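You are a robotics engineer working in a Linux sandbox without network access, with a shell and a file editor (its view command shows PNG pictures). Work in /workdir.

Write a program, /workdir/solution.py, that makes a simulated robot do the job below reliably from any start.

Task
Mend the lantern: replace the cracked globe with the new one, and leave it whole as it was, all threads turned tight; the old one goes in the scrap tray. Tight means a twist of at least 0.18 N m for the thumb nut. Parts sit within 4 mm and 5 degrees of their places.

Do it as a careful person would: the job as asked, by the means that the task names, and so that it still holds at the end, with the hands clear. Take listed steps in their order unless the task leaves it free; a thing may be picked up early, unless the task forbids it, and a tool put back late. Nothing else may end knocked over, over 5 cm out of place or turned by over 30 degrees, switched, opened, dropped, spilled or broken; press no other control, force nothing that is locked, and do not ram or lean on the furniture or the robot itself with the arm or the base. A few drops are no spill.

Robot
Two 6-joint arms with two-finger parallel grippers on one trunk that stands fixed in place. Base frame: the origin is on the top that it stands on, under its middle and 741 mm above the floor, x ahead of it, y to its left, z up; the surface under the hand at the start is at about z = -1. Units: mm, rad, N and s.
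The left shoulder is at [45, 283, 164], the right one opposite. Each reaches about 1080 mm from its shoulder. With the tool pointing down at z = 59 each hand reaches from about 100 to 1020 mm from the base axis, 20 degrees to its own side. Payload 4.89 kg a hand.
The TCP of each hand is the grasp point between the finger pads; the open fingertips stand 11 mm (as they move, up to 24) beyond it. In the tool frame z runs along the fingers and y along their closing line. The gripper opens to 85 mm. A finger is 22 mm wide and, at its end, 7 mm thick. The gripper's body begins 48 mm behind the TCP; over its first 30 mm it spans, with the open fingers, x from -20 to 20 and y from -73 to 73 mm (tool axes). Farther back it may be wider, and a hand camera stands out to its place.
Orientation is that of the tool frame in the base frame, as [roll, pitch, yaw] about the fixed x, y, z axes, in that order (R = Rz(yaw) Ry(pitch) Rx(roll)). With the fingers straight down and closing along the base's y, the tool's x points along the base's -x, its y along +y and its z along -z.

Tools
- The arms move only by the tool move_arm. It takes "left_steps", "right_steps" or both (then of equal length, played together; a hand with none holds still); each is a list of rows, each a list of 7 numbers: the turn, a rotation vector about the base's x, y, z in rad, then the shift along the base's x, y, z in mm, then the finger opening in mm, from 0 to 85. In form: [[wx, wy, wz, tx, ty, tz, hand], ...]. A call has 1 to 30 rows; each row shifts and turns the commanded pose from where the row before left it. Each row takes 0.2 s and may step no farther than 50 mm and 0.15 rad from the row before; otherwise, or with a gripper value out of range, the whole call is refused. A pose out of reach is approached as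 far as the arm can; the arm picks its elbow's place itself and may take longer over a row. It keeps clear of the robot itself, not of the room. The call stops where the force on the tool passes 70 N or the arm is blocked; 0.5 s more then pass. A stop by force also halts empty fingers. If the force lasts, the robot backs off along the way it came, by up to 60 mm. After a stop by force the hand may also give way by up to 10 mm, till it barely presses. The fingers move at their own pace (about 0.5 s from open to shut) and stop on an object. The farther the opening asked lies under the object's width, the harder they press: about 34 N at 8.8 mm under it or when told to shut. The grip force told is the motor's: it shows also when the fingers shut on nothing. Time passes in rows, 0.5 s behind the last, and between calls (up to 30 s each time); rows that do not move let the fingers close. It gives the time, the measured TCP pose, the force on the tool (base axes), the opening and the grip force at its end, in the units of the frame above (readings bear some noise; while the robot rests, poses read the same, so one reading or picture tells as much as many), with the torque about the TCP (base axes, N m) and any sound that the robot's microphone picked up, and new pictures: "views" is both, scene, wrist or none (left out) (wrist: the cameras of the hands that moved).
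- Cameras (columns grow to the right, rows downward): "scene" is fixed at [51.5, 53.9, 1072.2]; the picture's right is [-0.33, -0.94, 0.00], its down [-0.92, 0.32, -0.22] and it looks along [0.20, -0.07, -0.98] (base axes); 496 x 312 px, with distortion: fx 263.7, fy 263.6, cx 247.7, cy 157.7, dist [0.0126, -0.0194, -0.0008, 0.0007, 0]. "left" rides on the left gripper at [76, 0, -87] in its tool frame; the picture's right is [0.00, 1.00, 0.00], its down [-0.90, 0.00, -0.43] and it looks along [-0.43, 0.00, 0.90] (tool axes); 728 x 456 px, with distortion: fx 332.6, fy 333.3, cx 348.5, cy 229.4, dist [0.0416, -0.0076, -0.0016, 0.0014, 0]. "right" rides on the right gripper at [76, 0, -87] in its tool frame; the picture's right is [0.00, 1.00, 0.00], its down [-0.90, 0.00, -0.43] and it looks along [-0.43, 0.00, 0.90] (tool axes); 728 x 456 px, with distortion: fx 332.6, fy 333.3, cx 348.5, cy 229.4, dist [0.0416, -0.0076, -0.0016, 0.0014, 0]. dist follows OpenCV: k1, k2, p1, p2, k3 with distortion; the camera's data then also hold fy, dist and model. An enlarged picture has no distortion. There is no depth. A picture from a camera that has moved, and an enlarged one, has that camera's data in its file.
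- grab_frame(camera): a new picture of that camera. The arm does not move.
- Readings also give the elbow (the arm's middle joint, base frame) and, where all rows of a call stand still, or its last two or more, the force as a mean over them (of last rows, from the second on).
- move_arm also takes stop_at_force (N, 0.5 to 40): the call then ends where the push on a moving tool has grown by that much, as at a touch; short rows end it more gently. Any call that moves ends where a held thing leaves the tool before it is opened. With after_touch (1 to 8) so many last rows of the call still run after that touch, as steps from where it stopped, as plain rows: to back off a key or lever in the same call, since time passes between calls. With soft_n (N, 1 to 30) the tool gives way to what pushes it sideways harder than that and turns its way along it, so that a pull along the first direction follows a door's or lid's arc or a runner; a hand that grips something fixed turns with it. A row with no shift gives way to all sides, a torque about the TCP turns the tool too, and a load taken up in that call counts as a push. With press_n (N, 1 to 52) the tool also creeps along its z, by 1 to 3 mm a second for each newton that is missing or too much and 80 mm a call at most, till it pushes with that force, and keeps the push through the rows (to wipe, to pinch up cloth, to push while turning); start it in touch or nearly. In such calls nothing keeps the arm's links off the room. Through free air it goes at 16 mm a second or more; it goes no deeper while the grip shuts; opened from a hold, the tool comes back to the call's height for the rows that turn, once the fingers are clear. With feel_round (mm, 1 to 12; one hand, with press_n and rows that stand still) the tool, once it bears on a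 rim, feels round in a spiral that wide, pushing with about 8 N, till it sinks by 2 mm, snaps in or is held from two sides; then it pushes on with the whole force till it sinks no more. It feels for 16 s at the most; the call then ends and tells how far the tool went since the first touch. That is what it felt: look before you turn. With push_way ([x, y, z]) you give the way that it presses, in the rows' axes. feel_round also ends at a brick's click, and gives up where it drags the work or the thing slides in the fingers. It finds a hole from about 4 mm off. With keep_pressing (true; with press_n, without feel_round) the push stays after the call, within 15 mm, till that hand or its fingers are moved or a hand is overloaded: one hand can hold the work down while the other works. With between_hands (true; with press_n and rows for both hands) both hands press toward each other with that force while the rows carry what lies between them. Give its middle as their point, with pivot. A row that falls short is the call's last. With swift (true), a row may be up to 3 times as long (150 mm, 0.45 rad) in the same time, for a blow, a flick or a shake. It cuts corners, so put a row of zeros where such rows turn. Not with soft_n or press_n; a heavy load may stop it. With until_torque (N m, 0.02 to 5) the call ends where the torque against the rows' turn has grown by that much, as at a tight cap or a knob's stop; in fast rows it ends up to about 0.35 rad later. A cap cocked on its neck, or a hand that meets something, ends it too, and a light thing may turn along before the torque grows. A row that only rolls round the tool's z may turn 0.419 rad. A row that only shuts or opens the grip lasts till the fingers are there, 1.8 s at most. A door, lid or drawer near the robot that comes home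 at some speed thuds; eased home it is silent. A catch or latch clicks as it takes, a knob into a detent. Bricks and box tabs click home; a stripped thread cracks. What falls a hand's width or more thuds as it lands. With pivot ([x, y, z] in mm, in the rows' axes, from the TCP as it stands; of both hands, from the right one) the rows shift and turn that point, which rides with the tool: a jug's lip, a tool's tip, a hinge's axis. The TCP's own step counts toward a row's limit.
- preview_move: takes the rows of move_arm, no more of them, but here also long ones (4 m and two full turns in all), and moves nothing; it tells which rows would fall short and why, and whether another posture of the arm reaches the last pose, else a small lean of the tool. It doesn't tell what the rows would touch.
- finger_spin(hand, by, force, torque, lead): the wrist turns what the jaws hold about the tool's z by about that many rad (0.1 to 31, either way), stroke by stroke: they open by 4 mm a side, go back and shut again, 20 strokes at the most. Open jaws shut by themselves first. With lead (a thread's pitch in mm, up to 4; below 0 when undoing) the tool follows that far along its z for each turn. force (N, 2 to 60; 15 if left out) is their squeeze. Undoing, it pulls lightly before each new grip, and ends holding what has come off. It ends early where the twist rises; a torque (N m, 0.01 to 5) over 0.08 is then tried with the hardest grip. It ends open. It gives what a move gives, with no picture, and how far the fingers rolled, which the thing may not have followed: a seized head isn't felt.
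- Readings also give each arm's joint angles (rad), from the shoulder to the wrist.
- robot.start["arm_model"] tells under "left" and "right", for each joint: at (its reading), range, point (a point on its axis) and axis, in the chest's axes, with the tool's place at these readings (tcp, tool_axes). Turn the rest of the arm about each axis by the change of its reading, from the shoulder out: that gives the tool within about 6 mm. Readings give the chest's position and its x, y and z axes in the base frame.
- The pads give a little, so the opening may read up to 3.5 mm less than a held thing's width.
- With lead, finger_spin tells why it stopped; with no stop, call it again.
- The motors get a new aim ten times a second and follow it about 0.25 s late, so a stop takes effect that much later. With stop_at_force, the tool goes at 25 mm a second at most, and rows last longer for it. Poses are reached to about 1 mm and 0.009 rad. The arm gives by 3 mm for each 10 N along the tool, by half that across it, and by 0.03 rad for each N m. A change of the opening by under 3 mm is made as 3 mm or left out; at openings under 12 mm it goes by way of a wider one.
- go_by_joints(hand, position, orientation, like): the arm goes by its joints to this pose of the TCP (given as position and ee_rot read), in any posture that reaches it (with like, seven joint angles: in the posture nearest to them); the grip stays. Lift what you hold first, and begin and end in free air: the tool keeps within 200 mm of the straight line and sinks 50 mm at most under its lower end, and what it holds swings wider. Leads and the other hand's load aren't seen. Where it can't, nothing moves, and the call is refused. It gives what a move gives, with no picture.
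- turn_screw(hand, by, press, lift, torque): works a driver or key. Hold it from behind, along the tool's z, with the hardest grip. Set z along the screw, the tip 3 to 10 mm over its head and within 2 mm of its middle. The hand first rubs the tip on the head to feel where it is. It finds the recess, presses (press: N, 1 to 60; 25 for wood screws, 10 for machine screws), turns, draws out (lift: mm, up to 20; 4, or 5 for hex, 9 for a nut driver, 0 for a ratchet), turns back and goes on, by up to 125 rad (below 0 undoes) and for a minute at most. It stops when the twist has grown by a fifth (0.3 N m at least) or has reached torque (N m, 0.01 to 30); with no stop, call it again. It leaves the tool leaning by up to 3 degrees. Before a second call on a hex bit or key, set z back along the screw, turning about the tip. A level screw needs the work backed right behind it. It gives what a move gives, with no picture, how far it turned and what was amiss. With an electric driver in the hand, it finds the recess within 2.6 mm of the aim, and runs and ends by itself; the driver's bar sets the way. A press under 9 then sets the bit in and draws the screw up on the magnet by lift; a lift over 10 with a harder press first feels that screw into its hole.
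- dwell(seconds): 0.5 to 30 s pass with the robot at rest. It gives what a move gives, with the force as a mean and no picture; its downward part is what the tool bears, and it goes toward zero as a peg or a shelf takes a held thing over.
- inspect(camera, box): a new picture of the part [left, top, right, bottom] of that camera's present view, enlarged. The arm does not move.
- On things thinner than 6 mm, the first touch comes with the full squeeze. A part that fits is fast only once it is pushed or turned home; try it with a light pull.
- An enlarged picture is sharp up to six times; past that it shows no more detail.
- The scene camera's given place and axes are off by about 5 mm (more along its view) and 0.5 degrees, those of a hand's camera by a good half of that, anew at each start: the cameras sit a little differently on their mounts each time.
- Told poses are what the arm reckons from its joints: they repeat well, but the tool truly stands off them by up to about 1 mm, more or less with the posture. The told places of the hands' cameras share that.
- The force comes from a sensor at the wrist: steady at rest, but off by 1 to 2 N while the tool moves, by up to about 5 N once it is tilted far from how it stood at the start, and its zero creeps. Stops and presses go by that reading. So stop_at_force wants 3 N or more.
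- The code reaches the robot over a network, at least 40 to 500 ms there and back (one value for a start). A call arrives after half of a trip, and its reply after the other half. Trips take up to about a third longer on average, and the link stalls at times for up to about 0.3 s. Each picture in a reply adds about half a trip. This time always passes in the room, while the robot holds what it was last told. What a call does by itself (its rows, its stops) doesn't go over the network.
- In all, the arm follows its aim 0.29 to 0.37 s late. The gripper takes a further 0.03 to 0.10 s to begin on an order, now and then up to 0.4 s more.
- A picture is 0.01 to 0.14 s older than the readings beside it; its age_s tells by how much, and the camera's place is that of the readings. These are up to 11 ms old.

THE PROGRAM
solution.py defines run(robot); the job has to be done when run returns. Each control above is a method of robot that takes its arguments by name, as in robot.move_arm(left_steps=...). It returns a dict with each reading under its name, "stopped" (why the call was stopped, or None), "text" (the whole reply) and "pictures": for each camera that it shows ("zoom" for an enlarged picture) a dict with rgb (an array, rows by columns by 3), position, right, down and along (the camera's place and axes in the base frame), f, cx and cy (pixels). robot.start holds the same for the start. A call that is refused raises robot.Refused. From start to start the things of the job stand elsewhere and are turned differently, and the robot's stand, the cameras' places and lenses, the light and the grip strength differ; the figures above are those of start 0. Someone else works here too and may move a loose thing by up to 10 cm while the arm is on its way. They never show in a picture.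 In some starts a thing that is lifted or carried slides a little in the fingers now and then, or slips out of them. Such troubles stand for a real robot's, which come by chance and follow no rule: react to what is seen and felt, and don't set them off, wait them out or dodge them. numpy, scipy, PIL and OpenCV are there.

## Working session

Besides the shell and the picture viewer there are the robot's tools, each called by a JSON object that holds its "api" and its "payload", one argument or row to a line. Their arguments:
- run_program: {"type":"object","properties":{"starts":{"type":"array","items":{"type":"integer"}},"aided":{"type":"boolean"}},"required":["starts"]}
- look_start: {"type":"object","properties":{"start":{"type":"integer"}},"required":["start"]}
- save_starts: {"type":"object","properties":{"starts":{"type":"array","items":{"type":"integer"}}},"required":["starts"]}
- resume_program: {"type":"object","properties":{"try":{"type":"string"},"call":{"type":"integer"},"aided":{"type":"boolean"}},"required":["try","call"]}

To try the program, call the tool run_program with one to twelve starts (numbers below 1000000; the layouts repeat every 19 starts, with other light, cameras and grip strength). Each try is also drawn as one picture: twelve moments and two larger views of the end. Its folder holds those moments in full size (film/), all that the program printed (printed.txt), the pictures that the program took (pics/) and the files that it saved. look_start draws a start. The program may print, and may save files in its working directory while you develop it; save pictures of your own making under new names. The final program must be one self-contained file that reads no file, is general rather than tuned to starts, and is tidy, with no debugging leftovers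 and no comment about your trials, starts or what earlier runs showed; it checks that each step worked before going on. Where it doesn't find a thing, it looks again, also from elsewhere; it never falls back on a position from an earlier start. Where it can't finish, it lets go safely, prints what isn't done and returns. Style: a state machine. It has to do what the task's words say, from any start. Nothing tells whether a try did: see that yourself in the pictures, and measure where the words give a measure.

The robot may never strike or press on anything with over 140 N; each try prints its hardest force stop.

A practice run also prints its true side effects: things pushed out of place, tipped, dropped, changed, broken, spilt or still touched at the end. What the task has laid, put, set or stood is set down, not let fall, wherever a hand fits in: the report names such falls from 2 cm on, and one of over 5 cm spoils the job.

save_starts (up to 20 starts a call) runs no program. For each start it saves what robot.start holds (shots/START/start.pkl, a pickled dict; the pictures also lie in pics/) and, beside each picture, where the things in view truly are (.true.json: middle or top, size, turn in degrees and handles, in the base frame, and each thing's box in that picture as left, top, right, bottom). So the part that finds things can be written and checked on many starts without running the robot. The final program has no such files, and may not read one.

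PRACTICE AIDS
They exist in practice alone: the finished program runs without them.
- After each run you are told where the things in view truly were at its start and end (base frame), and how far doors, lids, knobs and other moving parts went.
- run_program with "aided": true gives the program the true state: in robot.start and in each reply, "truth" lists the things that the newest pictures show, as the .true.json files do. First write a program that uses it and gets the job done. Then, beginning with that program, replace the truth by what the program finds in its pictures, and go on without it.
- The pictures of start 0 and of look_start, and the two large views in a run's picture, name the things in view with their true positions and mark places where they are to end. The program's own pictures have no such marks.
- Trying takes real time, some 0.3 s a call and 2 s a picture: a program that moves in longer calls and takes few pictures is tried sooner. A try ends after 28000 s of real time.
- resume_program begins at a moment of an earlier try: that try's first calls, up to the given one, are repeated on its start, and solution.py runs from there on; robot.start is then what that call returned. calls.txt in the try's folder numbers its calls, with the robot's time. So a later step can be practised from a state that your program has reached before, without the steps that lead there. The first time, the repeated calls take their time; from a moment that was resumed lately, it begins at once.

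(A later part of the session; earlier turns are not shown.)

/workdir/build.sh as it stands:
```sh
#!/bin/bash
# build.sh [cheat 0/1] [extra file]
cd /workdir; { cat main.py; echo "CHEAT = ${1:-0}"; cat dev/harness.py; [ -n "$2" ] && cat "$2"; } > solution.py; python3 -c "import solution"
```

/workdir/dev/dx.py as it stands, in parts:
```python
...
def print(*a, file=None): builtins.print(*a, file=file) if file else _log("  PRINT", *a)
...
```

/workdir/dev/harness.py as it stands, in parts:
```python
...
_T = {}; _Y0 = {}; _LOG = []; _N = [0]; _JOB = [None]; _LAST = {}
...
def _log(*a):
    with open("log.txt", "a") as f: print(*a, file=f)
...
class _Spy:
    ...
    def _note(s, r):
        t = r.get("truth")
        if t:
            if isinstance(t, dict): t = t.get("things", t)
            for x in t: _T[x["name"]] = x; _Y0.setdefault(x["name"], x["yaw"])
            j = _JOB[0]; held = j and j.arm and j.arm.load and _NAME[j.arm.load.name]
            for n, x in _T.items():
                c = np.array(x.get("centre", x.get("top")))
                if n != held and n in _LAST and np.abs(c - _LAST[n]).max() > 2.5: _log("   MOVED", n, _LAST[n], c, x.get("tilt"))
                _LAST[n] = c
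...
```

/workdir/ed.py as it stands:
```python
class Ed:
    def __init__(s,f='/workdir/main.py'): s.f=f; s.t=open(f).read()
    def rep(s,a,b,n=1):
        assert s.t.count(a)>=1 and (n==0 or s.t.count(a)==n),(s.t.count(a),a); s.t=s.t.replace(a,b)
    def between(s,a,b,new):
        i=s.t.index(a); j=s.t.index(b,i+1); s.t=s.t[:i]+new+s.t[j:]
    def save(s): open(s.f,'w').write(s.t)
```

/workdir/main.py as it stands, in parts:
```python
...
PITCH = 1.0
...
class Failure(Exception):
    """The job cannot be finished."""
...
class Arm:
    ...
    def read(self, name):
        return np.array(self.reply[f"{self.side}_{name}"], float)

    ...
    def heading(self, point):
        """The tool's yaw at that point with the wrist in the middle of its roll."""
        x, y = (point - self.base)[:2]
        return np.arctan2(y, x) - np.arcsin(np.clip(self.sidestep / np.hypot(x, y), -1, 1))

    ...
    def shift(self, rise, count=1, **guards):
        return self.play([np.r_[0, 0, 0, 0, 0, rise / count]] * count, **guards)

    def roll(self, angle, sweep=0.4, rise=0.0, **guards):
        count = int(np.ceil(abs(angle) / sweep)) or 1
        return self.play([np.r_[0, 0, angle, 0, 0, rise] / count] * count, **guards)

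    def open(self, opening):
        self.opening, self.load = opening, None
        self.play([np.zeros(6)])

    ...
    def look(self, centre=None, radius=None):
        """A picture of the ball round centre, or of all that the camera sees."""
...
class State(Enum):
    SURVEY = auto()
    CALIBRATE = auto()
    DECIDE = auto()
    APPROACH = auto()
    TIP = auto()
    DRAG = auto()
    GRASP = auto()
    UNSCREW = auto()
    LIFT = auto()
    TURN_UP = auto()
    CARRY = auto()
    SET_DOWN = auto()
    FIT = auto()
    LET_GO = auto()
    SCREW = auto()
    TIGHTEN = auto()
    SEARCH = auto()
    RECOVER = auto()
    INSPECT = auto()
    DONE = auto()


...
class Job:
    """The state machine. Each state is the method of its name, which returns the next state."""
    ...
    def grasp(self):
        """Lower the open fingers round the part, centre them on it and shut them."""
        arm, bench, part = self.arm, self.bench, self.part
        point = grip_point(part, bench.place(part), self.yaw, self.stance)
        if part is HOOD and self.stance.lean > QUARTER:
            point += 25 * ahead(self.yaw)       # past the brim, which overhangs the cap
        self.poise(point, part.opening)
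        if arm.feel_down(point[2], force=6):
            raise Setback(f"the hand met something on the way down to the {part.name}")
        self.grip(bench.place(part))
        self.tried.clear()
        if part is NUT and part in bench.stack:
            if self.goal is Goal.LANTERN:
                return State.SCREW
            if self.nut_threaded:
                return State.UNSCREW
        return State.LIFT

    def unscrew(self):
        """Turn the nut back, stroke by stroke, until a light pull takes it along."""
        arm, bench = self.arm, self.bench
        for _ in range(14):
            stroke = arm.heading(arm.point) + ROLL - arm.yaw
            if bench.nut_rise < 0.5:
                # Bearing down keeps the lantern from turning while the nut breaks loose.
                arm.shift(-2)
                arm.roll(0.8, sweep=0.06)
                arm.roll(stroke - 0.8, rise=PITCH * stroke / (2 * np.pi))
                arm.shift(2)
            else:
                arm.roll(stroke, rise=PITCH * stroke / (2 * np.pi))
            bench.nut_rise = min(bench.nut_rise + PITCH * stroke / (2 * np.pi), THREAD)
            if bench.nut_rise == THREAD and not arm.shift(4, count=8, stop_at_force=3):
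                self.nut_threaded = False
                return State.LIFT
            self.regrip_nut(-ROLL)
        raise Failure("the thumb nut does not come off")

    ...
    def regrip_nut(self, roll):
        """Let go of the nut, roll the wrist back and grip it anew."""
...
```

{"api": "run_program", "payload": {
  "starts": [300,301,302,303,304,305,306,307,308,309,310,311]
}}

```text
start 300: the program ran to its end; ended at 525 s after 314 calls; force stops 0; side effects: none; picture: runs/047_start300/film.png
truly, at the start (base frame, mm): hire lantern middle [332.0, 147.0, 96.0], turned -72.0 degrees; new globe middle [109.0, -118.0, 32.0], turned 43.0 degrees; lantern hood middle [332.0, 147.0, 166.0], turned -72.0 degrees; thumb nut middle [332.0, 147.0, 191.0], turned -72.0 degrees; cracked globe middle [332.0, 147.0, 112.0], turned -72.0 degrees; scrap tray inside top [154.0, 96.0, -2.0], turned 103.0 degrees; lantern leaflet middle [574.0, 135.0, 127.0], turned -66.0 degrees
truly, at the end (base frame, mm): hire lantern middle [331.0, 147.0, 96.0], turned -71.0 degrees; new globe middle [331.0, 147.0, 112.0], turned 43.0 degrees; lantern hood middle [330.0, 148.0, 166.0], turned -70.0 degrees; thumb nut middle [331.0, 147.0, 191.0], turned 89.0 degrees; cracked globe middle [155.0, 96.0, 36.0], turned -70.0 degrees; scrap tray inside top [154.0, 96.0, -2.0], turned 103.0 degrees
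The thumb nut withstands 0.32 N m.
Done: the lantern has its new globe and the cracked one is in the scrap tray.

start 301: the program ran to its end; ended at 598 s after 346 calls; force stops 0; side effects: none; picture: runs/047_start301/film.png
truly, at the start (base frame, mm): hire lantern middle [358.0, -83.0, 96.0], turned -71.0 degrees; new globe middle [157.0, -194.0, 32.0], turned -43.0 degrees; lantern hood middle [358.0, -83.0, 166.0], turned -71.0 degrees; thumb nut middle [358.0, -83.0, 191.0], turned -71.0 degrees; scrap tray inside top [318.0, 216.0, -2.0], turned -104.0 degrees; lantern leaflet middle [600.0, -158.0, 127.0], turned -101.0 degrees; scrap tray middle [318.0, 216.0, 9.0], turned -104.0 degrees; enamel mug middle [553.0, -584.0, 34.0], turned -98.0 degrees
truly, at the end (base frame, mm): hire lantern middle [356.0, -84.0, 96.0], turned -70.0 degrees; new globe middle [356.0, -83.0, 112.0], turned -45.0 degrees; lantern hood middle [356.0, -84.0, 166.0], turned -70.0 degrees; thumb nut middle [356.0, -84.0, 191.0], turned 170.0 degrees; cracked globe middle [317.0, 216.0, 36.0], turned -67.0 degrees; scrap tray inside top [318.0, 216.0, -2.0], turned -104.0 degrees
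Setback: the thumb nut is not between the fingers.
The thumb nut withstands 0.28 N m.
Done: the lantern has its new globe and the cracked one is in the scrap tray.

start 302: the program ran to its end; ended at 533 s after 308 calls; force stops 0; side effects: none; picture: runs/047_start302/film.png
truly, at the start (base frame, mm): hire lantern middle [427.0, -56.0, 94.0], turned -108.0 degrees; new globe middle [329.0, 103.0, 30.0], turned 108.0 degrees; lantern hood middle [427.0, -56.0, 164.0], turned -108.0 degrees; thumb nut middle [427.0, -56.0, 189.0], turned -108.0 degrees; cracked globe middle [427.0, -56.0, 110.0], turned -108.0 degrees; scrap tray inside top [297.0, 252.0, -4.0], turned -92.0 degrees; lantern leaflet middle [623.0, -13.0, 125.0], turned -95.0 degrees
truly, at the end (base frame, mm): hire lantern middle [426.0, -56.0, 94.0], turned -107.0 degrees; new globe middle [427.0, -56.0, 110.0], turned 108.0 degrees; lantern hood middle [427.0, -56.0, 164.0], turned -107.0 degrees; thumb nut middle [426.0, -56.0, 189.0], turned -83.0 degrees; cracked globe middle [298.0, 253.0, 34.0], turned -107.0 degrees; scrap tray inside top [297.0, 252.0, -4.0], turned -92.0 degrees
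The thumb nut withstands 0.29 N m.
Done: the lantern has its new globe and the cracked one is in the scrap tray.

start 303: the program ran to its end; ended at 504 s after 311 calls; force stops 0; side effects: none; picture: runs/047_start303/film.png
truly, at the start (base frame, mm): hire lantern middle [248.0, -97.0, 98.0], turned -162.0 degrees; new globe middle [282.0, -364.0, 34.0], turned 34.0 degrees; lantern hood middle [248.0, -97.0, 168.0], turned -162.0 degrees; thumb nut middle [248.0, -97.0, 193.0], turned -162.0 degrees; cracked globe middle [248.0, -97.0, 114.0], turned -162.0 degrees; scrap tray inside top [227.0, 119.0, 0.0], turned -91.0 degrees; lantern leaflet middle [464.0, 10.0, 129.0], turned -83.0 degrees; enamel mug middle [634.0, -608.0, 36.0], turned -85.0 degrees
truly, at the end (base frame, mm): hire lantern middle [247.0, -96.0, 98.0], turned -161.0 degrees; new globe middle [247.0, -95.0, 114.0], turned 33.0 degrees; lantern hood middle [247.0, -96.0, 168.0], turned -159.0 degrees; thumb nut middle [247.0, -96.0, 193.0], turned -114.0 degrees; cracked globe middle [226.0, 120.0, 38.0], turned -160.0 degrees; scrap tray inside top [227.0, 119.0, 0.0], turned -91.0 degrees
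The thumb nut withstands 0.30 N m.
Done: the lantern has its new globe and the cracked one is in the scrap tray.

start 304: the program ran to its end; ended at 549 s after 317 calls; force stops 0; side effects: none; picture: runs/047_start304/film.png
truly, at the start (base frame, mm): hire lantern middle [175.0, 16.0, 95.0], turned -162.0 degrees; new globe middle [149.0, -140.0, 31.0], turned -3.0 degrees; lantern hood middle [175.0, 16.0, 165.0], turned -162.0 degrees; thumb nut middle [175.0, 16.0, 190.0], turned -162.0 degrees; scrap tray inside top [302.0, 171.0, -3.0], turned -101.0 degrees; lantern leaflet middle [559.0, -100.0, 126.0], turned -106.0 degrees; scrap tray middle [302.0, 171.0, 8.0], turned -101.0 degrees
truly, at the end (base frame, mm): hire lantern middle [173.0, 15.0, 95.0], turned -158.0 degrees; new globe middle [174.0, 14.0, 111.0], turned -3.0 degrees; lantern hood middle [173.0, 15.0, 165.0], turned -157.0 degrees; thumb nut middle [173.0, 15.0, 190.0], turned -121.0 degrees; cracked globe middle [303.0, 172.0, 35.0], turned -158.0 degrees; scrap tray inside top [302.0, 171.0, -3.0], turned -101.0 degrees
The thumb nut withstands 0.30 N m.
Done: the lantern has its new globe and the cracked one is in the scrap tray.

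start 305: the program ran to its end; ended at 647 s after 364 calls; force stops 0; side effects: none; picture: runs/047_start305/film.png
truly, at the start (base frame, mm): hire lantern middle [394.0, -97.0, 98.0], turned -143.0 degrees; new globe middle [169.0, -38.0, 34.0], turned -151.0 degrees; lantern hood middle [394.0, -97.0, 169.0], turned -143.0 degrees; thumb nut middle [394.0, -97.0, 194.0], turned -143.0 degrees; cracked globe middle [394.0, -97.0, 114.0], turned -143.0 degrees; lantern leaflet middle [658.0, 25.0, 130.0], turned -84.0 degrees; scrap tray middle [319.0, 242.0, 12.0], turned -95.0 degrees
truly, at the end (base frame, mm): hire lantern middle [397.0, -97.0, 98.0], turned -126.0 degrees; new globe middle [397.0, -98.0, 114.0], turned -149.0 degrees; lantern hood middle [397.0, -98.0, 169.0], turned -126.0 degrees; thumb nut middle [397.0, -97.0, 194.0], turned -28.0 degrees; cracked globe middle [320.0, 242.0, 38.0], turned -125.0 degrees; scrap tray inside top [319.0, 242.0, 1.0], turned -95.0 degrees
Setback: the new globe is not between the fingers.
Setback: the new globe slipped out of the fingers.
The thumb nut withstands 0.32 N m.
Done: the lantern has its new globe and the cracked one is in the scrap tray.

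start 306: the program ran to its end; ended at 631 s after 428 calls; force stops 0; side effects: none; picture: runs/047_start306/film.png
truly, at the start (base frame, mm): hire lantern middle [195.0, 64.0, 101.0], turned -129.0 degrees; new globe middle [96.0, -190.0, 37.0], turned -146.0 degrees; lantern hood middle [195.0, 64.0, 171.0], turned -129.0 degrees; thumb nut middle [195.0, 64.0, 196.0], turned -129.0 degrees; cracked globe middle [195.0, 64.0, 117.0], turned -129.0 degrees; scrap tray inside top [274.0, 269.0, 3.0], turned -98.0 degrees; lantern leaflet middle [482.0, 62.0, 132.0], turned -115.0 degrees
truly, at the end (base frame, mm): hire lantern middle [194.0, 61.0, 101.0], turned -124.0 degrees; new globe middle [193.0, 62.0, 117.0], turned -146.0 degrees; lantern hood middle [194.0, 62.0, 171.0], turned 39.0 degrees; thumb nut middle [194.0, 61.0, 196.0], turned 35.0 degrees; cracked globe middle [274.0, 268.0, 41.0], turned -124.0 degrees; scrap tray inside top [274.0, 269.0, 3.0], turned -98.0 degrees
Setback: the hood slipped out of the fingers.
Setback: the hood slipped out of the fingers.
Setback: the hood slipped out of the fingers.
The thumb nut withstands 0.33 N m.
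Done: the lantern has its new globe and the cracked one is in the scrap tray.

start 307: the program ran to its end; ended at 695 s after 399 calls; force stops 0; side effects: none; picture: runs/047_start307/film.png
truly, at the start (base frame, mm): hire lantern middle [165.0, -57.0, 95.0], turned -112.0 degrees; new globe middle [360.0, -10.0, 31.0], turned 65.0 degrees; lantern hood middle [165.0, -57.0, 165.0], turned -112.0 degrees; thumb nut middle [165.0, -57.0, 190.0], turned -112.0 degrees; cracked globe middle [165.0, -57.0, 111.0], turned -112.0 degrees; scrap tray inside top [313.0, 241.0, -3.0], turned -98.0 degrees; lantern leaflet middle [624.0, 72.0, 126.0], turned -109.0 degrees; scrap tray middle [313.0, 241.0, 8.0], turned -98.0 degrees
truly, at the end (base frame, mm): hire lantern middle [164.0, -58.0, 95.0], turned -111.0 degrees; new globe middle [164.0, -58.0, 111.0], turned 65.0 degrees; lantern hood middle [164.0, -59.0, 165.0], turned -126.0 degrees; thumb nut middle [164.0, -58.0, 190.0], turned -40.0 degrees; cracked globe middle [313.0, 242.0, 35.0], turned -107.0 degrees; scrap tray inside top [313.0, 241.0, -3.0], turned -98.0 degrees
Setback: the thumb nut slipped out of the fingers.
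Setback: the thumb nut is caught.
Setback: the hood slipped out of the fingers.
Setback: the hood slipped out of the fingers.
The thumb nut withstands 0.29 N m.
Done: the lantern has its new globe and the cracked one is in the scrap tray.

start 308: the program ran to its end; ended at 558 s after 346 calls; force stops 0; side effects: none; picture: runs/047_start308/film.png
truly, at the start (base frame, mm): hire lantern middle [274.0, -41.0, 96.0], turned -142.0 degrees; new globe middle [220.0, -255.0, 32.0], turned 0.0 degrees; lantern hood middle [274.0, -41.0, 166.0], turned -142.0 degrees; thumb nut middle [274.0, -41.0, 191.0], turned -142.0 degrees; cracked globe middle [274.0, -41.0, 112.0], turned -142.0 degrees; lantern leaflet middle [584.0, -112.0, 127.0], turned -87.0 degrees
truly, at the end (base frame, mm): hire lantern middle [274.0, -42.0, 96.0], turned -141.0 degrees; new globe middle [275.0, -42.0, 112.0], turned -1.0 degrees; lantern hood middle [273.0, -43.0, 166.0], turned -138.0 degrees; thumb nut middle [274.0, -42.0, 191.0], turned 15.0 degrees; cracked globe middle [214.0, 146.0, 36.0], turned -140.0 degrees; scrap tray inside top [213.0, 146.0, -2.0], turned -82.0 degrees
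Setback: the hood slipped out of the fingers.
The thumb nut withstands 0.33 N m.
Done: the lantern has its new globe and the cracked one is in the scrap tray.

start 309: the program ran to its end; ended at 568 s after 340 calls; force stops 0; side effects: none; picture: runs/047_start309/film.png
truly, at the start (base frame, mm): hire lantern middle [203.0, -76.0, 96.0], turned -84.0 degrees; new globe middle [236.0, -282.0, 32.0], turned 155.0 degrees; lantern hood middle [203.0, -76.0, 166.0], turned -84.0 degrees; thumb nut middle [203.0, -76.0, 191.0], turned -84.0 degrees; scrap tray inside top [213.0, 207.0, -2.0], turned -86.0 degrees; lantern leaflet middle [490.0, -136.0, 127.0], turned -95.0 degrees; enamel mug middle [677.0, -486.0, 34.0], turned -80.0 degrees
truly, at the end (base frame, mm): hire lantern middle [204.0, -77.0, 96.0], turned -85.0 degrees; lantern hood middle [204.0, -77.0, 166.0], turned -81.0 degrees; thumb nut middle [204.0, -77.0, 191.0], turned 94.0 degrees; cracked globe middle [212.0, 206.0, 36.0], turned -83.0 degrees; scrap tray inside top [213.0, 207.0, -2.0], turned -86.0 degrees
Setback: the hood slipped out of the fingers.
The thumb nut withstands 0.30 N m.
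Done: the lantern has its new globe and the cracked one is in the scrap tray.

start 310: the program ran to its end; ended at 497 s after 323 calls; force stops 0; side effects: none; picture: runs/047_start310/film.png
truly, at the start (base frame, mm): hire lantern middle [153.0, -80.0, 93.0], turned -82.0 degrees; new globe middle [320.0, -59.0, 29.0], turned 54.0 degrees; lantern hood middle [153.0, -80.0, 163.0], turned -82.0 degrees; thumb nut middle [153.0, -80.0, 188.0], turned -82.0 degrees; scrap tray inside top [293.0, 153.0, -5.0], turned -97.0 degrees; lantern leaflet middle [520.0, -74.0, 124.0], turned -111.0 degrees
truly, at the end (base frame, mm): hire lantern middle [153.0, -79.0, 93.0], turned -82.0 degrees; new globe middle [153.0, -80.0, 109.0], turned 52.0 degrees; lantern hood middle [152.0, -79.0, 163.0], turned -83.0 degrees; thumb nut middle [153.0, -79.0, 188.0], turned -39.0 degrees; cracked globe middle [295.0, 154.0, 33.0], turned -81.0 degrees; scrap tray inside top [293.0, 153.0, -5.0], turned -97.0 degrees
The thumb nut withstands 0.33 N m.
Done: the lantern has its new globe and the cracked one is in the scrap tray.

start 311: the program ran to its end; ended at 688 s after 344 calls; force stops 0; side effects: none; picture: runs/047_start311/film.png
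truly, at the start (base frame, mm): hire lantern middle [203.0, 98.0, 98.0], turned -119.0 degrees; new globe middle [205.0, -189.0, 34.0], turned 165.0 degrees; lantern hood middle [203.0, 98.0, 168.0], turned -119.0 degrees; thumb nut middle [203.0, 98.0, 193.0], turned -119.0 degrees; scrap tray inside top [186.0, 275.0, 0.0], turned -76.0 degrees; lantern leaflet middle [480.0, 0.0, 129.0], turned -80.0 degrees
truly, at the end (base frame, mm): hire lantern middle [204.0, 98.0, 98.0], turned -119.0 degrees; new globe middle [204.0, 98.0, 114.0], turned 165.0 degrees; lantern hood middle [204.0, 97.0, 168.0], turned -140.0 degrees; thumb nut middle [204.0, 98.0, 193.0], turned 51.0 degrees; cracked globe middle [187.0, 274.0, 38.0], turned -119.0 degrees; scrap tray inside top [186.0, 275.0, 0.0], turned -76.0 degrees
Setback: the hood slipped out of the fingers.
The thumb nut withstands 0.32 N m.
Done: the lantern has its new globe and the cracked one is in the scrap tray.
```

View /workdir/runs/047_start309/film.png

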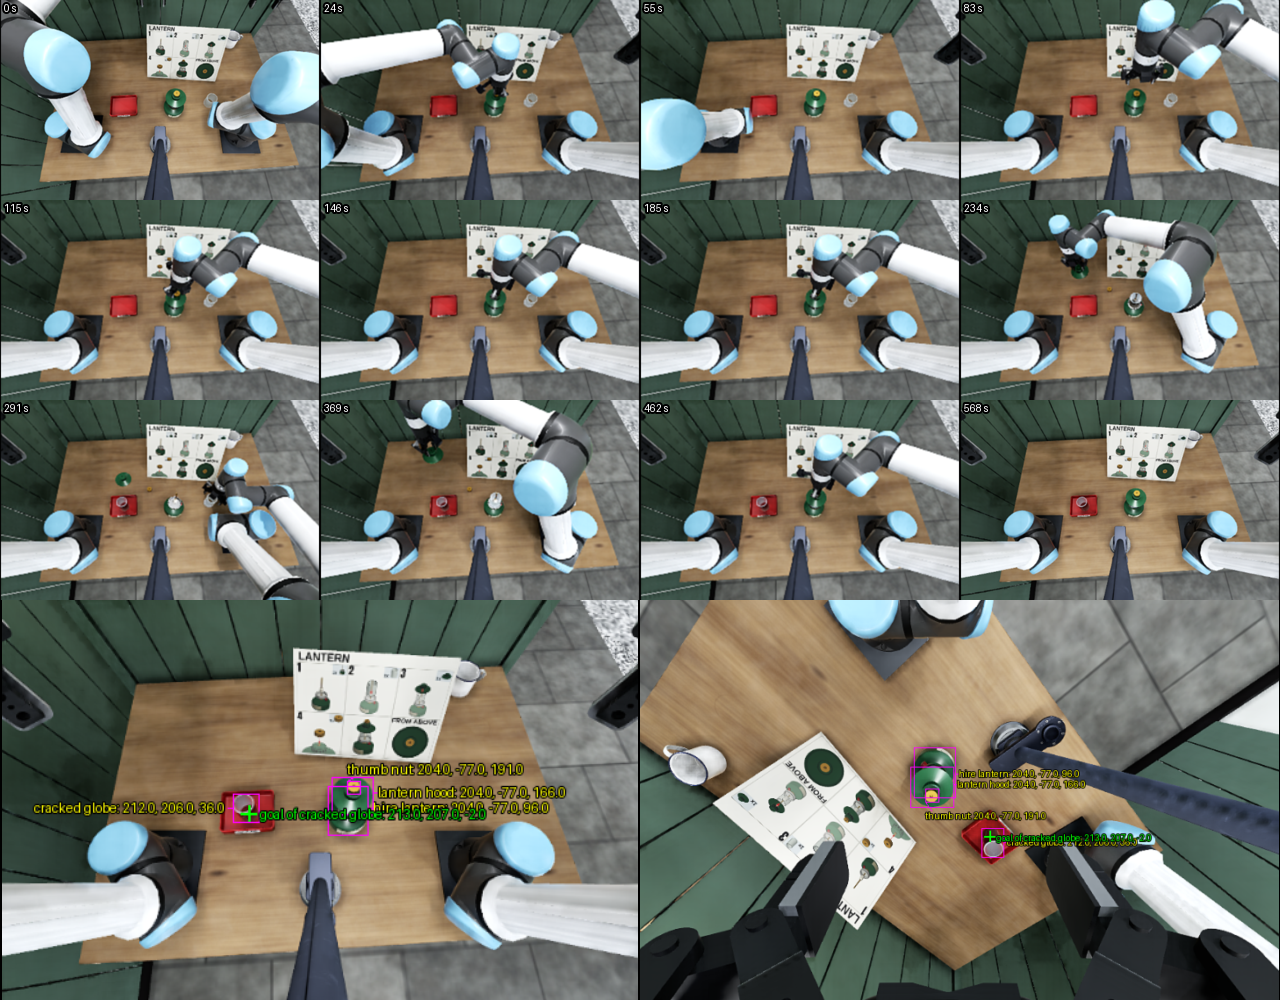

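```bash
cd /workdir && sed -n 72,112p runs/047_start305/calls.txt | cut -c1-170
```

```text
72 115.6 s move_arm
73 116.8 s move_arm
74 120.5 s move_arm
75 124.0 s move_arm
76 125.2 s move_arm
77 127.3 s move_arm
78 131.3 s move_arm
79 132.6 s move_arm
80 132.9 s inspect
81 134.5 s move_arm
82 136.3 s move_arm
83 140.0 s move_arm
84 141.3 s move_arm
85 145.3 s move_arm
86 146.6 s move_arm
87 146.9 s inspect
88 148.5 s move_arm
89 149.8 s move_arm
90 153.7 s move_arm
91 155.0 s move_arm
92 159.0 s move_arm
93 160.3 s move_arm
94 160.6 s inspect
95 162.2 s move_arm
96 164.1 s move_arm
97 167.8 s move_arm
98 169.2 s move_arm
99 173.1 s move_arm
100 174.4 s move_arm
101 174.7 s inspect
102 176.9 s move_arm
103 180.8 s move_arm
104 182.1 s move_arm
105 186.2 s move_arm
106 187.6 s move_arm
107 188.0 s inspect
108 190.1 s move_arm
109 194.1 s move_arm
110 195.4 s move_arm
111 199.4 s move_arm
112 200.7 s move_arm
```

```bash
cd /workdir && python3 - <<'EOF'
from ed import Ed
e = Ed("dev/harness.py")
e.rep('''            j = _JOB[0]; held =''', '''            y = _T.get("hire lantern", {}).get("yaw")
            if y != _Y0.get("last"): _log("   YAW", _Y0.get("last"), y); _Y0["last"] = y
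            j = _JOB[0]; held =''')
e.save()
EOF
./build.sh 0 && echo built
```

```text
built
```

{"api": "run_program", "payload": {
  "starts": [305],
  "aided": true
}}

```text
start 305: the program ran to its end; ended at 615 s after 340 calls; force stops 0; side effects: none; picture: runs/048_start305/film.png
truly, at the start (base frame, mm): hire lantern middle [394.0, -97.0, 98.0], turned -143.0 degrees; new globe middle [169.0, -38.0, 34.0], turned -151.0 degrees; lantern hood middle [394.0, -97.0, 169.0], turned -143.0 degrees; thumb nut middle [394.0, -97.0, 194.0], turned -143.0 degrees; cracked globe middle [394.0, -97.0, 114.0], turned -143.0 degrees; lantern leaflet middle [658.0, 25.0, 130.0], turned -84.0 degrees; scrap tray middle [319.0, 242.0, 12.0], turned -95.0 degrees
truly, at the end (base frame, mm): hire lantern middle [395.0, -99.0, 98.0], turned -140.0 degrees; new globe middle [396.0, -100.0, 114.0], turned -152.0 degrees; lantern hood middle [395.0, -99.0, 169.0], turned -135.0 degrees; thumb nut middle [395.0, -99.0, 194.0], turned 22.0 degrees; cracked globe middle [318.0, 242.0, 38.0], turned -140.0 degrees; scrap tray inside top [319.0, 242.0, 1.0], turned -95.0 degrees
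Setback: the hood slipped out of the fingers.
The thumb nut withstands 0.28 N m.
Done: the lantern has its new globe and the cracked one is in the scrap tray.
```

```bash
cd /workdir && cat > solution.py <<'EOF'
def run(robot):
    s = robot.start
    print({k: s[k] for k in s if "torque" in k or "position" in k or "ft_force" in k})
EOF
sed -n 58,80p runs/047_start305/calls.txt | tr '\n' ';'; echo; sed -n 280,364p runs/047_start305/calls.txt | sed 's/ s move_arm//' | tr '\n' ';'; grep -B3 -A1 "YAW " runs/048_start305/log.txt | cut -c1-150
```

```text
58 87.0 s preview_move;59 90.7 s move_arm;60 91.0 s inspect;61 91.5 s preview_move;62 93.0 s move_arm;63 93.3 s inspect;64 94.8 s preview_move;65 101.7 s move_arm;66 105.0 s move_arm;67 105.3 s inspect;68 107.5 s move_arm;69 111.8 s move_arm;70 112.1 s inspect;71 113.7 s move_arm;72 115.6 s move_arm;73 116.8 s move_arm;74 120.5 s move_arm;75 124.0 s move_arm;76 125.2 s move_arm;77 127.3 s move_arm;78 131.3 s move_arm;79 132.6 s move_arm;80 132.9 s inspect;
280 473.1 s inspect;281 474.6;282 476.0;283 477.6;284 480.1;285 480.4 s preview_move;286 480.8 s preview_move;287 484.7;288 485.0 s inspect;289 486.7;290 487.1 s inspect;291 488.7;292 492.4;293 493.5;294 501.2;295 502.6;296 506.4;297 507.7;298 508.0 s inspect;299 509.6;300 511.5;301 512.6;302 522.1;303 523.9;304 527.6;305 529.0;306 529.3 s inspect;307 530.9;308 532.0;309 538.6;310 539.9;311 543.9;312 545.2;313 545.5 s inspect;314 547.7;315 548.8;316 556.2;317 557.5;318 561.3;319 562.6;320 562.9 s inspect;321 564.5;322 565.9;323 567.0;324 575.5;325 576.8;326 580.7;327 582.1;328 582.4 s inspect;329 584.0;330 585.3;331 586.4;332 593.1;333 594.5;334 598.4;335 599.7;336 600.1 s inspect;337 601.7;338 603.6;339 604.8;340 610.4;341 611.7;342 614.8;343 616.1;344 616.5 s inspect;345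 618.7;346 619.8;347 621.0;348 622.1;349 623.2;350 625.0;351 626.5;352 626.9 s preview_move;353 632.2;354 632.5 s inspect;355 633.1 s inspect;356 633.7 s inspect;357 634.2 s preview_move;358 637.2;359 637.5 s inspect;360 638.1 s preview_move;361 639.4;362 639.7 s inspect;363 643.9;364 646.4;   YAW None -143.0
STATE survey None None None #0 0s
--
    #72 116s r 1  [394.6, -97.8, 212.8] j2.80 F [-1.4, 2.5, 0.3] T 0.0 g 27.5 36.7  
STATE unscrew thumb nut TABLE right #72 116s
    #73 117s r 1  [394.8, -97.8, 212.8] j2.80 F [-4.2, 1.5, 5.3] T 0.02 g 27.5 37.2  
   YAW -143.0 -140.0
    #74 121s r 14  [394.8, -98.2, 211.1] j2.00 F [-0.5, 0.8, 0.9] T -0.15 g 27.5 36.8  
```

{"api": "resume_program", "payload": {
  "try": "047_start305",
  "call": 80
}}

```text
start 305: the program ran to its end; ended at 133 s after 0 calls; force stops 0; side effects: none; picture: runs/049_start305/film.png
truly, at the start (base frame, mm): hire lantern middle [394.0, -97.0, 98.0], turned -143.0 degrees; new globe middle [169.0, -38.0, 34.0], turned -151.0 degrees; lantern hood middle [394.0, -97.0, 169.0], turned -143.0 degrees; thumb nut middle [394.0, -97.0, 194.0], turned -143.0 degrees; cracked globe middle [394.0, -97.0, 114.0], turned -143.0 degrees; lantern leaflet middle [658.0, 25.0, 130.0], turned -84.0 degrees; scrap tray middle [319.0, 242.0, 12.0], turned -95.0 degrees
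truly, at the end (base frame, mm): hire lantern middle [396.0, -98.0, 98.0], turned -125.0 degrees; new globe middle [169.0, -38.0, 34.0], turned -151.0 degrees; lantern hood middle [396.0, -98.0, 169.0], turned -125.0 degrees; thumb nut middle [396.0, -98.0, 195.0], turned 149.0 degrees; cracked globe middle [396.0, -98.0, 114.0], turned -125.0 degrees; lantern leaflet middle [658.0, 25.0, 130.0], turned -84.0 degrees; scrap tray middle [319.0, 242.0, 12.0], turned -95.0 degrees
{'left_position': [59.9, 204.3, 689.8], 'left_ft_force': [-0.2, 0.5, -0.1], 'left_torque': [-0.08, -0.01, -0.01], 'right_position': [395.7, -96.7, 213.9], 'right_ft_force': [-0.4, 0.4, 0.4], 'right_torque': [-0.07, -0.04, -0.01], 'chest position': [0.1, 0.1, 164.0]}
```

```bash
cd /workdir && cat > solution.py <<'EOF'
def run(robot):
    def mv(tag, rows, **k):
        r = robot.move_arm(right_steps=[[0, 0, a, 0, 0, z, 0] for a, z in rows], views="wrist", **k)
        t = r["truth"]; t = t.get("things", t) if isinstance(t, dict) else t
        y = {x["name"]: x["yaw"] for x in t}
        print(tag, r["right_position"], r["right_ft_force"], r["right_torque"][2], y.get("hire lantern"), y.get("thumb nut"))
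    mv("down", [(0, -2)])
    for i in range(7): mv("roll", [(0.057, 0)] * 2)
EOF
for d in runs/03[56]_* runs/048*; do [ -f $d/log.txt ] && { echo -n "$d "; awk '/STATE unscrew/{f=1;next} f&&/^    #/{print; if(++n==2) exit}' $d/log.txt | sed 's/.*\(, [0-9.]*\]\) j.*F \(.*\) g .*/\1 \2/' | tr '\n' ' '; python3 - $d <<'EOF'
import sys
L = open(sys.argv[1] + "/log.txt").read().splitlines()
y0 = eval([l for l in L if l.startswith("YAW0")][0][5:])["hire lantern"]
y1 = [e[3] for e in eval([l for l in L if l.startswith("END")][0][4:]) if e[0] == "hire lantern"][0]
print("turn", y1 - y0)
EOF
}; done
```

```text
runs/035_start200 , 207.6] [-1.0, -0.4, 5.8] T 0.01 , 206.6] [-1.2, -0.7, 5.7] T -0.03 turn 1.0
runs/036_start201 , 213.4] [-1.2, -0.9, 5.0] T 0.0 , 213.2] [-0.9, -1.3, 5.0] T -0.02 turn 0.0
runs/036_start202 , 210.3] [-1.3, 0.1, 5.1] T -0.01 , 209.5] [-3.6, 1.8, 3.3] T -0.04 turn -1.0
runs/036_start203 , 212.0] [-1.0, -0.7, 5.7] T -0.01 , 211.4] [-1.4, -0.8, 5.6] T -0.03 turn 5.0
runs/036_start204 , 213.5] [-0.5, -1.1, 4.5] T 0.0 , 211.0] [-0.5, -0.3, 0.5] T -0.27 turn 0.0
runs/036_start205 , 211.0] [-3.8, -0.7, 4.8] T 0.02 , 209.9] [-3.5, -1.5, 2.5] T -0.21 turn 2.0
runs/036_start206 , 213.9] [-0.4, -0.1, 5.9] T 0.01 , 213.8] [0.1, -0.7, 5.4] T -0.02 turn 1.0
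runs/036_start207 , 207.0] [-1.8, 0.1, 5.3] T 0.01 , 206.6] [-1.3, -0.3, 5.5] T -0.04 turn 0.0
runs/036_start208 , 208.1] [-0.7, -0.7, 5.8] T 0.01 , 205.9] [-0.8, 0.8, 0.1] T -0.32 turn 1.0
runs/036_start209 , 205.8] [-0.5, -0.6, 5.6] T 0.03 , 205.9] [4.8, 0.9, 7.2] T -0.02 turn -1.0
runs/036_start210 , 215.1] [-0.6, -1.0, 5.3] T 0.01 , 213.8] [-0.2, -0.3, 3.1] T -0.16 turn -3.0
runs/036_start211 , 209.7] [-0.4, -0.6, 5.3] T 0.03 , 209.1] [-0.3, -0.7, 4.7] T -0.04 turn 1.0
runs/036_start212 , 208.0] [-1.7, -1.2, 5.4] T 0.01 , 206.5] [-0.6, -0.4, 4.2] T -0.23 turn 2.0
runs/048_start305 , 212.8] [-4.2, 1.5, 5.3] T 0.02 , 211.1] [-0.5, 0.8, 0.9] T -0.15 turn 3.0
```

{"api": "resume_program", "payload": {
  "try": "047_start305",
  "call": 72,
  "aided": true
}}

```text
start 305: the program ran to its end; ended at 128 s after 8 calls; force stops 0; side effects: wl nut is still touched; picture: runs/050_start305/film.png
truly, at the start (base frame, mm): hire lantern middle [394.0, -97.0, 98.0], turned -143.0 degrees; new globe middle [169.0, -38.0, 34.0], turned -151.0 degrees; lantern hood middle [394.0, -97.0, 169.0], turned -143.0 degrees; thumb nut middle [394.0, -97.0, 194.0], turned -143.0 degrees; cracked globe middle [394.0, -97.0, 114.0], turned -143.0 degrees; lantern leaflet middle [658.0, 25.0, 130.0], turned -84.0 degrees; scrap tray middle [319.0, 242.0, 12.0], turned -95.0 degrees
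truly, at the end (base frame, mm): hire lantern middle [395.0, -99.0, 98.0], turned -138.0 degrees; new globe middle [169.0, -38.0, 34.0], turned -151.0 degrees; lantern hood middle [395.0, -99.0, 169.0], turned -138.0 degrees; thumb nut middle [395.0, -99.0, 194.0], turned -123.0 degrees; cracked globe middle [395.0, -99.0, 114.0], turned -138.0 degrees; lantern leaflet middle [658.0, 25.0, 130.0], turned -84.0 degrees; scrap tray middle [319.0, 242.0, 12.0], turned -95.0 degrees
down [395.3, -96.7, 212.8] [-1.9, 0.0, 5.5] 0.04 -143.0 -143.0
roll [395.5, -96.3, 212.5] [-1.9, 0.8, 5.3] -0.3 -143.0 -143.0
roll [395.4, -96.2, 212.3] [-1.7, 0.6, 2.6] -0.34 -143.0 -140.0
roll [395.3, -96.3, 211.7] [-2.0, 3.1, 3.6] -0.17 -143.0 -140.0
roll [395.2, -96.5, 211.3] [-1.2, 0.7, 0.8] -0.24 -142.0 -139.0
roll [395.5, -97.0, 211.1] [-0.4, -0.2, 0.4] -0.3 -138.0 -136.0
roll [395.3, -97.0, 211.0] [-1.2, 0.8, 0.4] -0.25 -138.0 -130.0
roll [395.1, -97.0, 211.1] [-1.5, 0.5, 0.6] -0.19 -138.0 -123.0
```

```bash
cd /workdir && python3 - <<'EOF'
from ed import Ed
e = Ed()
e.rep('''    GRASP = auto()
''', '''    GRASP = auto()
    LOOSEN = auto()
''')
e.rep('''            if self.nut_threaded:
                return State.UNSCREW
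        return State.LIFT
''', '''            if self.nut_threaded:
                return State.LOOSEN
        return State.LIFT

    def loosen(self):
        """Ease the nut back until it turns freely, bearing down anew each stroke so that the lantern stays put."""
        arm = self.arm
        for _ in range(16):
            zero, twists = arm.read("torque")[2], []
            arm.shift(-2)
            for _ in range(2):
                arm.roll(0.15, sweep=0.05, rise=-0.5)
                twists.append(zero - arm.read("torque")[2])
            if max(twists) < 0.12:
                arm.shift(3)
                return State.UNSCREW
            self.regrip_nut(arm.yaw - arm.heading(arm.point))
        raise Failure("the thumb nut does not come loose")
''')
e.between('''            if bench.nut_rise < 0.5:
''', '''            bench.nut_rise = min(''', '''            arm.roll(stroke, rise=PITCH * stroke / (2 * np.pi))
''')
e.save()
EOF
sed -n '/def loosen/,/def lift/p' main.py
cat > dev/dx.py <<'EOF'
def run(robot):
    spy = _Spy(robot); job = _JOB[0] = Job(spy); job.now = "init"
    def unscrew():
        arm = job.arm; arm.roll(1.5); arm.look()
        print("calls", spy.n, "lantern turned", _T["hire lantern"]["yaw"] - _Y0["hire lantern"], "nut", (_T["thumb nut"]["yaw"] - _Y0["thumb nut"]) % 360, arm.read("torque")[2])
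        arm.open(44)
        return State.DONE
    job.unscrew = unscrew; job.run()
EOF
./build.sh 0 dev/dx.py && echo built
```

```text
    def loosen(self):
        """Ease the nut back until it turns freely, bearing down anew each stroke so that the lantern stays put."""
        arm = self.arm
        for _ in range(16):
            zero, twists = arm.read("torque")[2], []
            arm.shift(-2)
            for _ in range(2):
                arm.roll(0.15, sweep=0.05, rise=-0.5)
                twists.append(zero - arm.read("torque")[2])
            if max(twists) < 0.12:
                arm.shift(3)
                return State.UNSCREW
            self.regrip_nut(arm.yaw - arm.heading(arm.point))
        raise Failure("the thumb nut does not come loose")

    def unscrew(self):
        """Turn the nut back, stroke by stroke, until a light pull takes it along."""
        arm, bench = self.arm, self.bench
        for _ in range(14):
            stroke = arm.heading(arm.point) + ROLL - arm.yaw
            arm.roll(stroke, rise=PITCH * stroke / (2 * np.pi))
            bench.nut_rise = min(bench.nut_rise + PITCH * stroke / (2 * np.pi), THREAD)
            if bench.nut_rise == THREAD and not arm.shift(4, count=8, stop_at_force=3):
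                self.nut_threaded = False
                return State.LIFT
            self.regrip_nut(-ROLL)
        raise Failure("the thumb nut does not come off")

    def lift(self):
built
```

{"api": "run_program", "payload": {
  "starts": [305,204,208,205,212,210],
  "aided": true
}}

```text
start 305: the program ran to its end; ended at 196 s after 133 calls; force stops 0; side effects: none; picture: runs/051_start305/film.png
truly, at the start (base frame, mm): hire lantern middle [394.0, -97.0, 98.0], turned -143.0 degrees; new globe middle [169.0, -38.0, 34.0], turned -151.0 degrees; lantern hood middle [394.0, -97.0, 169.0], turned -143.0 degrees; thumb nut middle [394.0, -97.0, 194.0], turned -143.0 degrees; cracked globe middle [394.0, -97.0, 114.0], turned -143.0 degrees; lantern leaflet middle [658.0, 25.0, 130.0], turned -84.0 degrees; scrap tray middle [319.0, 242.0, 12.0], turned -95.0 degrees
truly, at the end (base frame, mm): hire lantern middle [395.0, -99.0, 98.0], turned -141.0 degrees; new globe middle [169.0, -38.0, 34.0], turned -151.0 degrees; lantern hood middle [395.0, -99.0, 169.0], turned -140.0 degrees; thumb nut middle [395.0, -99.0, 194.0], turned -10.0 degrees; cracked globe middle [395.0, -99.0, 114.0], turned -140.0 degrees; lantern leaflet middle [658.0, 25.0, 130.0], turned -84.0 degrees; scrap tray middle [319.0, 242.0, 12.0], turned -95.0 degrees
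calls 132 lantern turned 2.0 nut 133.0 -0.05

start 204: the program ran to its end; ended at 148 s after 115 calls; force stops 0; side effects: none; picture: runs/051_start204/film.png
truly, at the start (base frame, mm): hire lantern middle [245.0, -16.0, 98.0], turned -136.0 degrees; new globe middle [193.0, -225.0, 34.0], turned -95.0 degrees; lantern hood middle [245.0, -16.0, 169.0], turned -136.0 degrees; thumb nut middle [245.0, -16.0, 194.0], turned -136.0 degrees; cracked globe middle [245.0, -16.0, 114.0], turned -136.0 degrees; scrap tray inside top [310.0, 155.0, 1.0], turned -104.0 degrees; lantern leaflet middle [475.0, -192.0, 129.0], turned -97.0 degrees; scrap tray middle [310.0, 155.0, 12.0], turned -104.0 degrees
truly, at the end (base frame, mm): hire lantern middle [245.0, -16.0, 98.0], turned -135.0 degrees; new globe middle [193.0, -225.0, 34.0], turned -95.0 degrees; lantern hood middle [245.0, -17.0, 169.0], turned -135.0 degrees; thumb nut middle [245.0, -16.0, 194.0], turned -2.0 degrees; scrap tray inside top [310.0, 155.0, 1.0], turned -104.0 degrees; scrap tray middle [310.0, 155.0, 12.0], turned -104.0 degrees; lantern leaflet middle [475.0, -192.0, 129.0], turned -97.0 degrees
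calls 114 lantern turned 1.0 nut 134.0 -0.04

start 208: the program ran to its end; ended at 164 s after 115 calls; force stops 0; side effects: none; picture: runs/051_start208/film.png
truly, at the start (base frame, mm): hire lantern middle [248.0, -97.0, 93.0], turned -162.0 degrees; new globe middle [282.0, -364.0, 29.0], turned 34.0 degrees; lantern hood middle [248.0, -97.0, 163.0], turned -162.0 degrees; thumb nut middle [248.0, -97.0, 188.0], turned -162.0 degrees; cracked globe middle [248.0, -97.0, 109.0], turned -162.0 degrees; lantern leaflet middle [464.0, 10.0, 124.0], turned -83.0 degrees
truly, at the end (base frame, mm): hire lantern middle [248.0, -97.0, 93.0], turned -162.0 degrees; new globe middle [282.0, -364.0, 29.0], turned 34.0 degrees; lantern hood middle [248.0, -97.0, 163.0], turned -162.0 degrees; thumb nut middle [248.0, -97.0, 189.0], turned -33.0 degrees; cracked globe middle [248.0, -97.0, 109.0], turned -162.0 degrees; scrap tray inside top [227.0, 119.0, -5.0], turned -91.0 degrees; lantern leaflet middle [464.0, 10.0, 124.0], turned -83.0 degrees; scrap tray middle [227.0, 119.0, 6.0], turned -91.0 degrees
calls 114 lantern turned 0.0 nut 129.0 -0.01

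start 205: the program ran to its end; ended at 219 s after 151 calls; force stops 0; side effects: none; picture: runs/051_start205/film.png
truly, at the start (base frame, mm): hire lantern middle [332.0, 147.0, 96.0], turned -72.0 degrees; new globe middle [109.0, -118.0, 32.0], turned 43.0 degrees; lantern hood middle [332.0, 147.0, 167.0], turned -72.0 degrees; thumb nut middle [332.0, 147.0, 192.0], turned -72.0 degrees; cracked globe middle [332.0, 147.0, 112.0], turned -72.0 degrees; scrap tray inside top [154.0, 96.0, -1.0], turned 103.0 degrees; lantern leaflet middle [574.0, 135.0, 127.0], turned -66.0 degrees
truly, at the end (base frame, mm): hire lantern middle [332.0, 147.0, 96.0], turned -71.0 degrees; new globe middle [109.0, -118.0, 32.0], turned 43.0 degrees; lantern hood middle [332.0, 148.0, 167.0], turned -71.0 degrees; thumb nut middle [332.0, 147.0, 192.0], turned 47.0 degrees; cracked globe middle [332.0, 148.0, 112.0], turned -71.0 degrees; scrap tray inside top [154.0, 96.0, -1.0], turned 103.0 degrees; lantern leaflet middle [574.0, 135.0, 127.0], turned -66.0 degrees; scrap tray middle [154.0, 96.0, 10.0], turned 103.0 degrees
calls 150 lantern turned 1.0 nut 119.0 -0.04

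start 212: the program ran to its end; ended at 160 s after 133 calls; force stops 0; side effects: none; picture: runs/051_start212/film.png
truly, at the start (base frame, mm): hire lantern middle [165.0, -57.0, 93.0], turned -112.0 degrees; new globe middle [360.0, -10.0, 29.0], turned 65.0 degrees; lantern hood middle [165.0, -57.0, 163.0], turned -112.0 degrees; thumb nut middle [165.0, -57.0, 188.0], turned -112.0 degrees; cracked globe middle [165.0, -57.0, 109.0], turned -112.0 degrees; scrap tray inside top [313.0, 241.0, -5.0], turned -98.0 degrees; lantern leaflet middle [624.0, 72.0, 124.0], turned -109.0 degrees; scrap tray middle [313.0, 241.0, 6.0], turned -98.0 degrees
truly, at the end (base frame, mm): hire lantern middle [165.0, -57.0, 93.0], turned -109.0 degrees; new globe middle [360.0, -10.0, 29.0], turned 65.0 degrees; lantern hood middle [165.0, -56.0, 163.0], turned -109.0 degrees; thumb nut middle [165.0, -57.0, 188.0], turned 14.0 degrees; cracked globe middle [165.0, -57.0, 109.0], turned -109.0 degrees; scrap tray inside top [313.0, 241.0, -5.0], turned -98.0 degrees; scrap tray middle [313.0, 241.0, 6.0], turned -98.0 degrees
calls 132 lantern turned 3.0 nut 126.0 -0.03

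start 210: the program ran to its end; ended at 168 s after 106 calls; force stops 0; side effects: none; picture: runs/051_start210/film.png
truly, at the start (base frame, mm): hire lantern middle [394.0, -97.0, 100.0], turned -143.0 degrees; new globe middle [169.0, -38.0, 36.0], turned -151.0 degrees; lantern hood middle [394.0, -97.0, 170.0], turned -143.0 degrees; thumb nut middle [394.0, -97.0, 195.0], turned -143.0 degrees; cracked globe middle [394.0, -97.0, 116.0], turned -143.0 degrees; scrap tray inside top [319.0, 242.0, 2.0], turned -95.0 degrees; lantern leaflet middle [658.0, 25.0, 131.0], turned -84.0 degrees
truly, at the end (base frame, mm): hire lantern middle [394.0, -98.0, 100.0], turned -142.0 degrees; new globe middle [169.0, -38.0, 36.0], turned -151.0 degrees; lantern hood middle [394.0, -98.0, 170.0], turned -142.0 degrees; thumb nut middle [394.0, -98.0, 195.0], turned -15.0 degrees; cracked globe middle [394.0, -98.0, 116.0], turned -142.0 degrees; scrap tray inside top [319.0, 242.0, 2.0], turned -95.0 degrees; lantern leaflet middle [658.0, 25.0, 131.0], turned -84.0 degrees; scrap tray middle [319.0, 242.0, 13.0], turned -95.0 degrees
calls 105 lantern turned 1.0 nut 128.0 -0.03
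```

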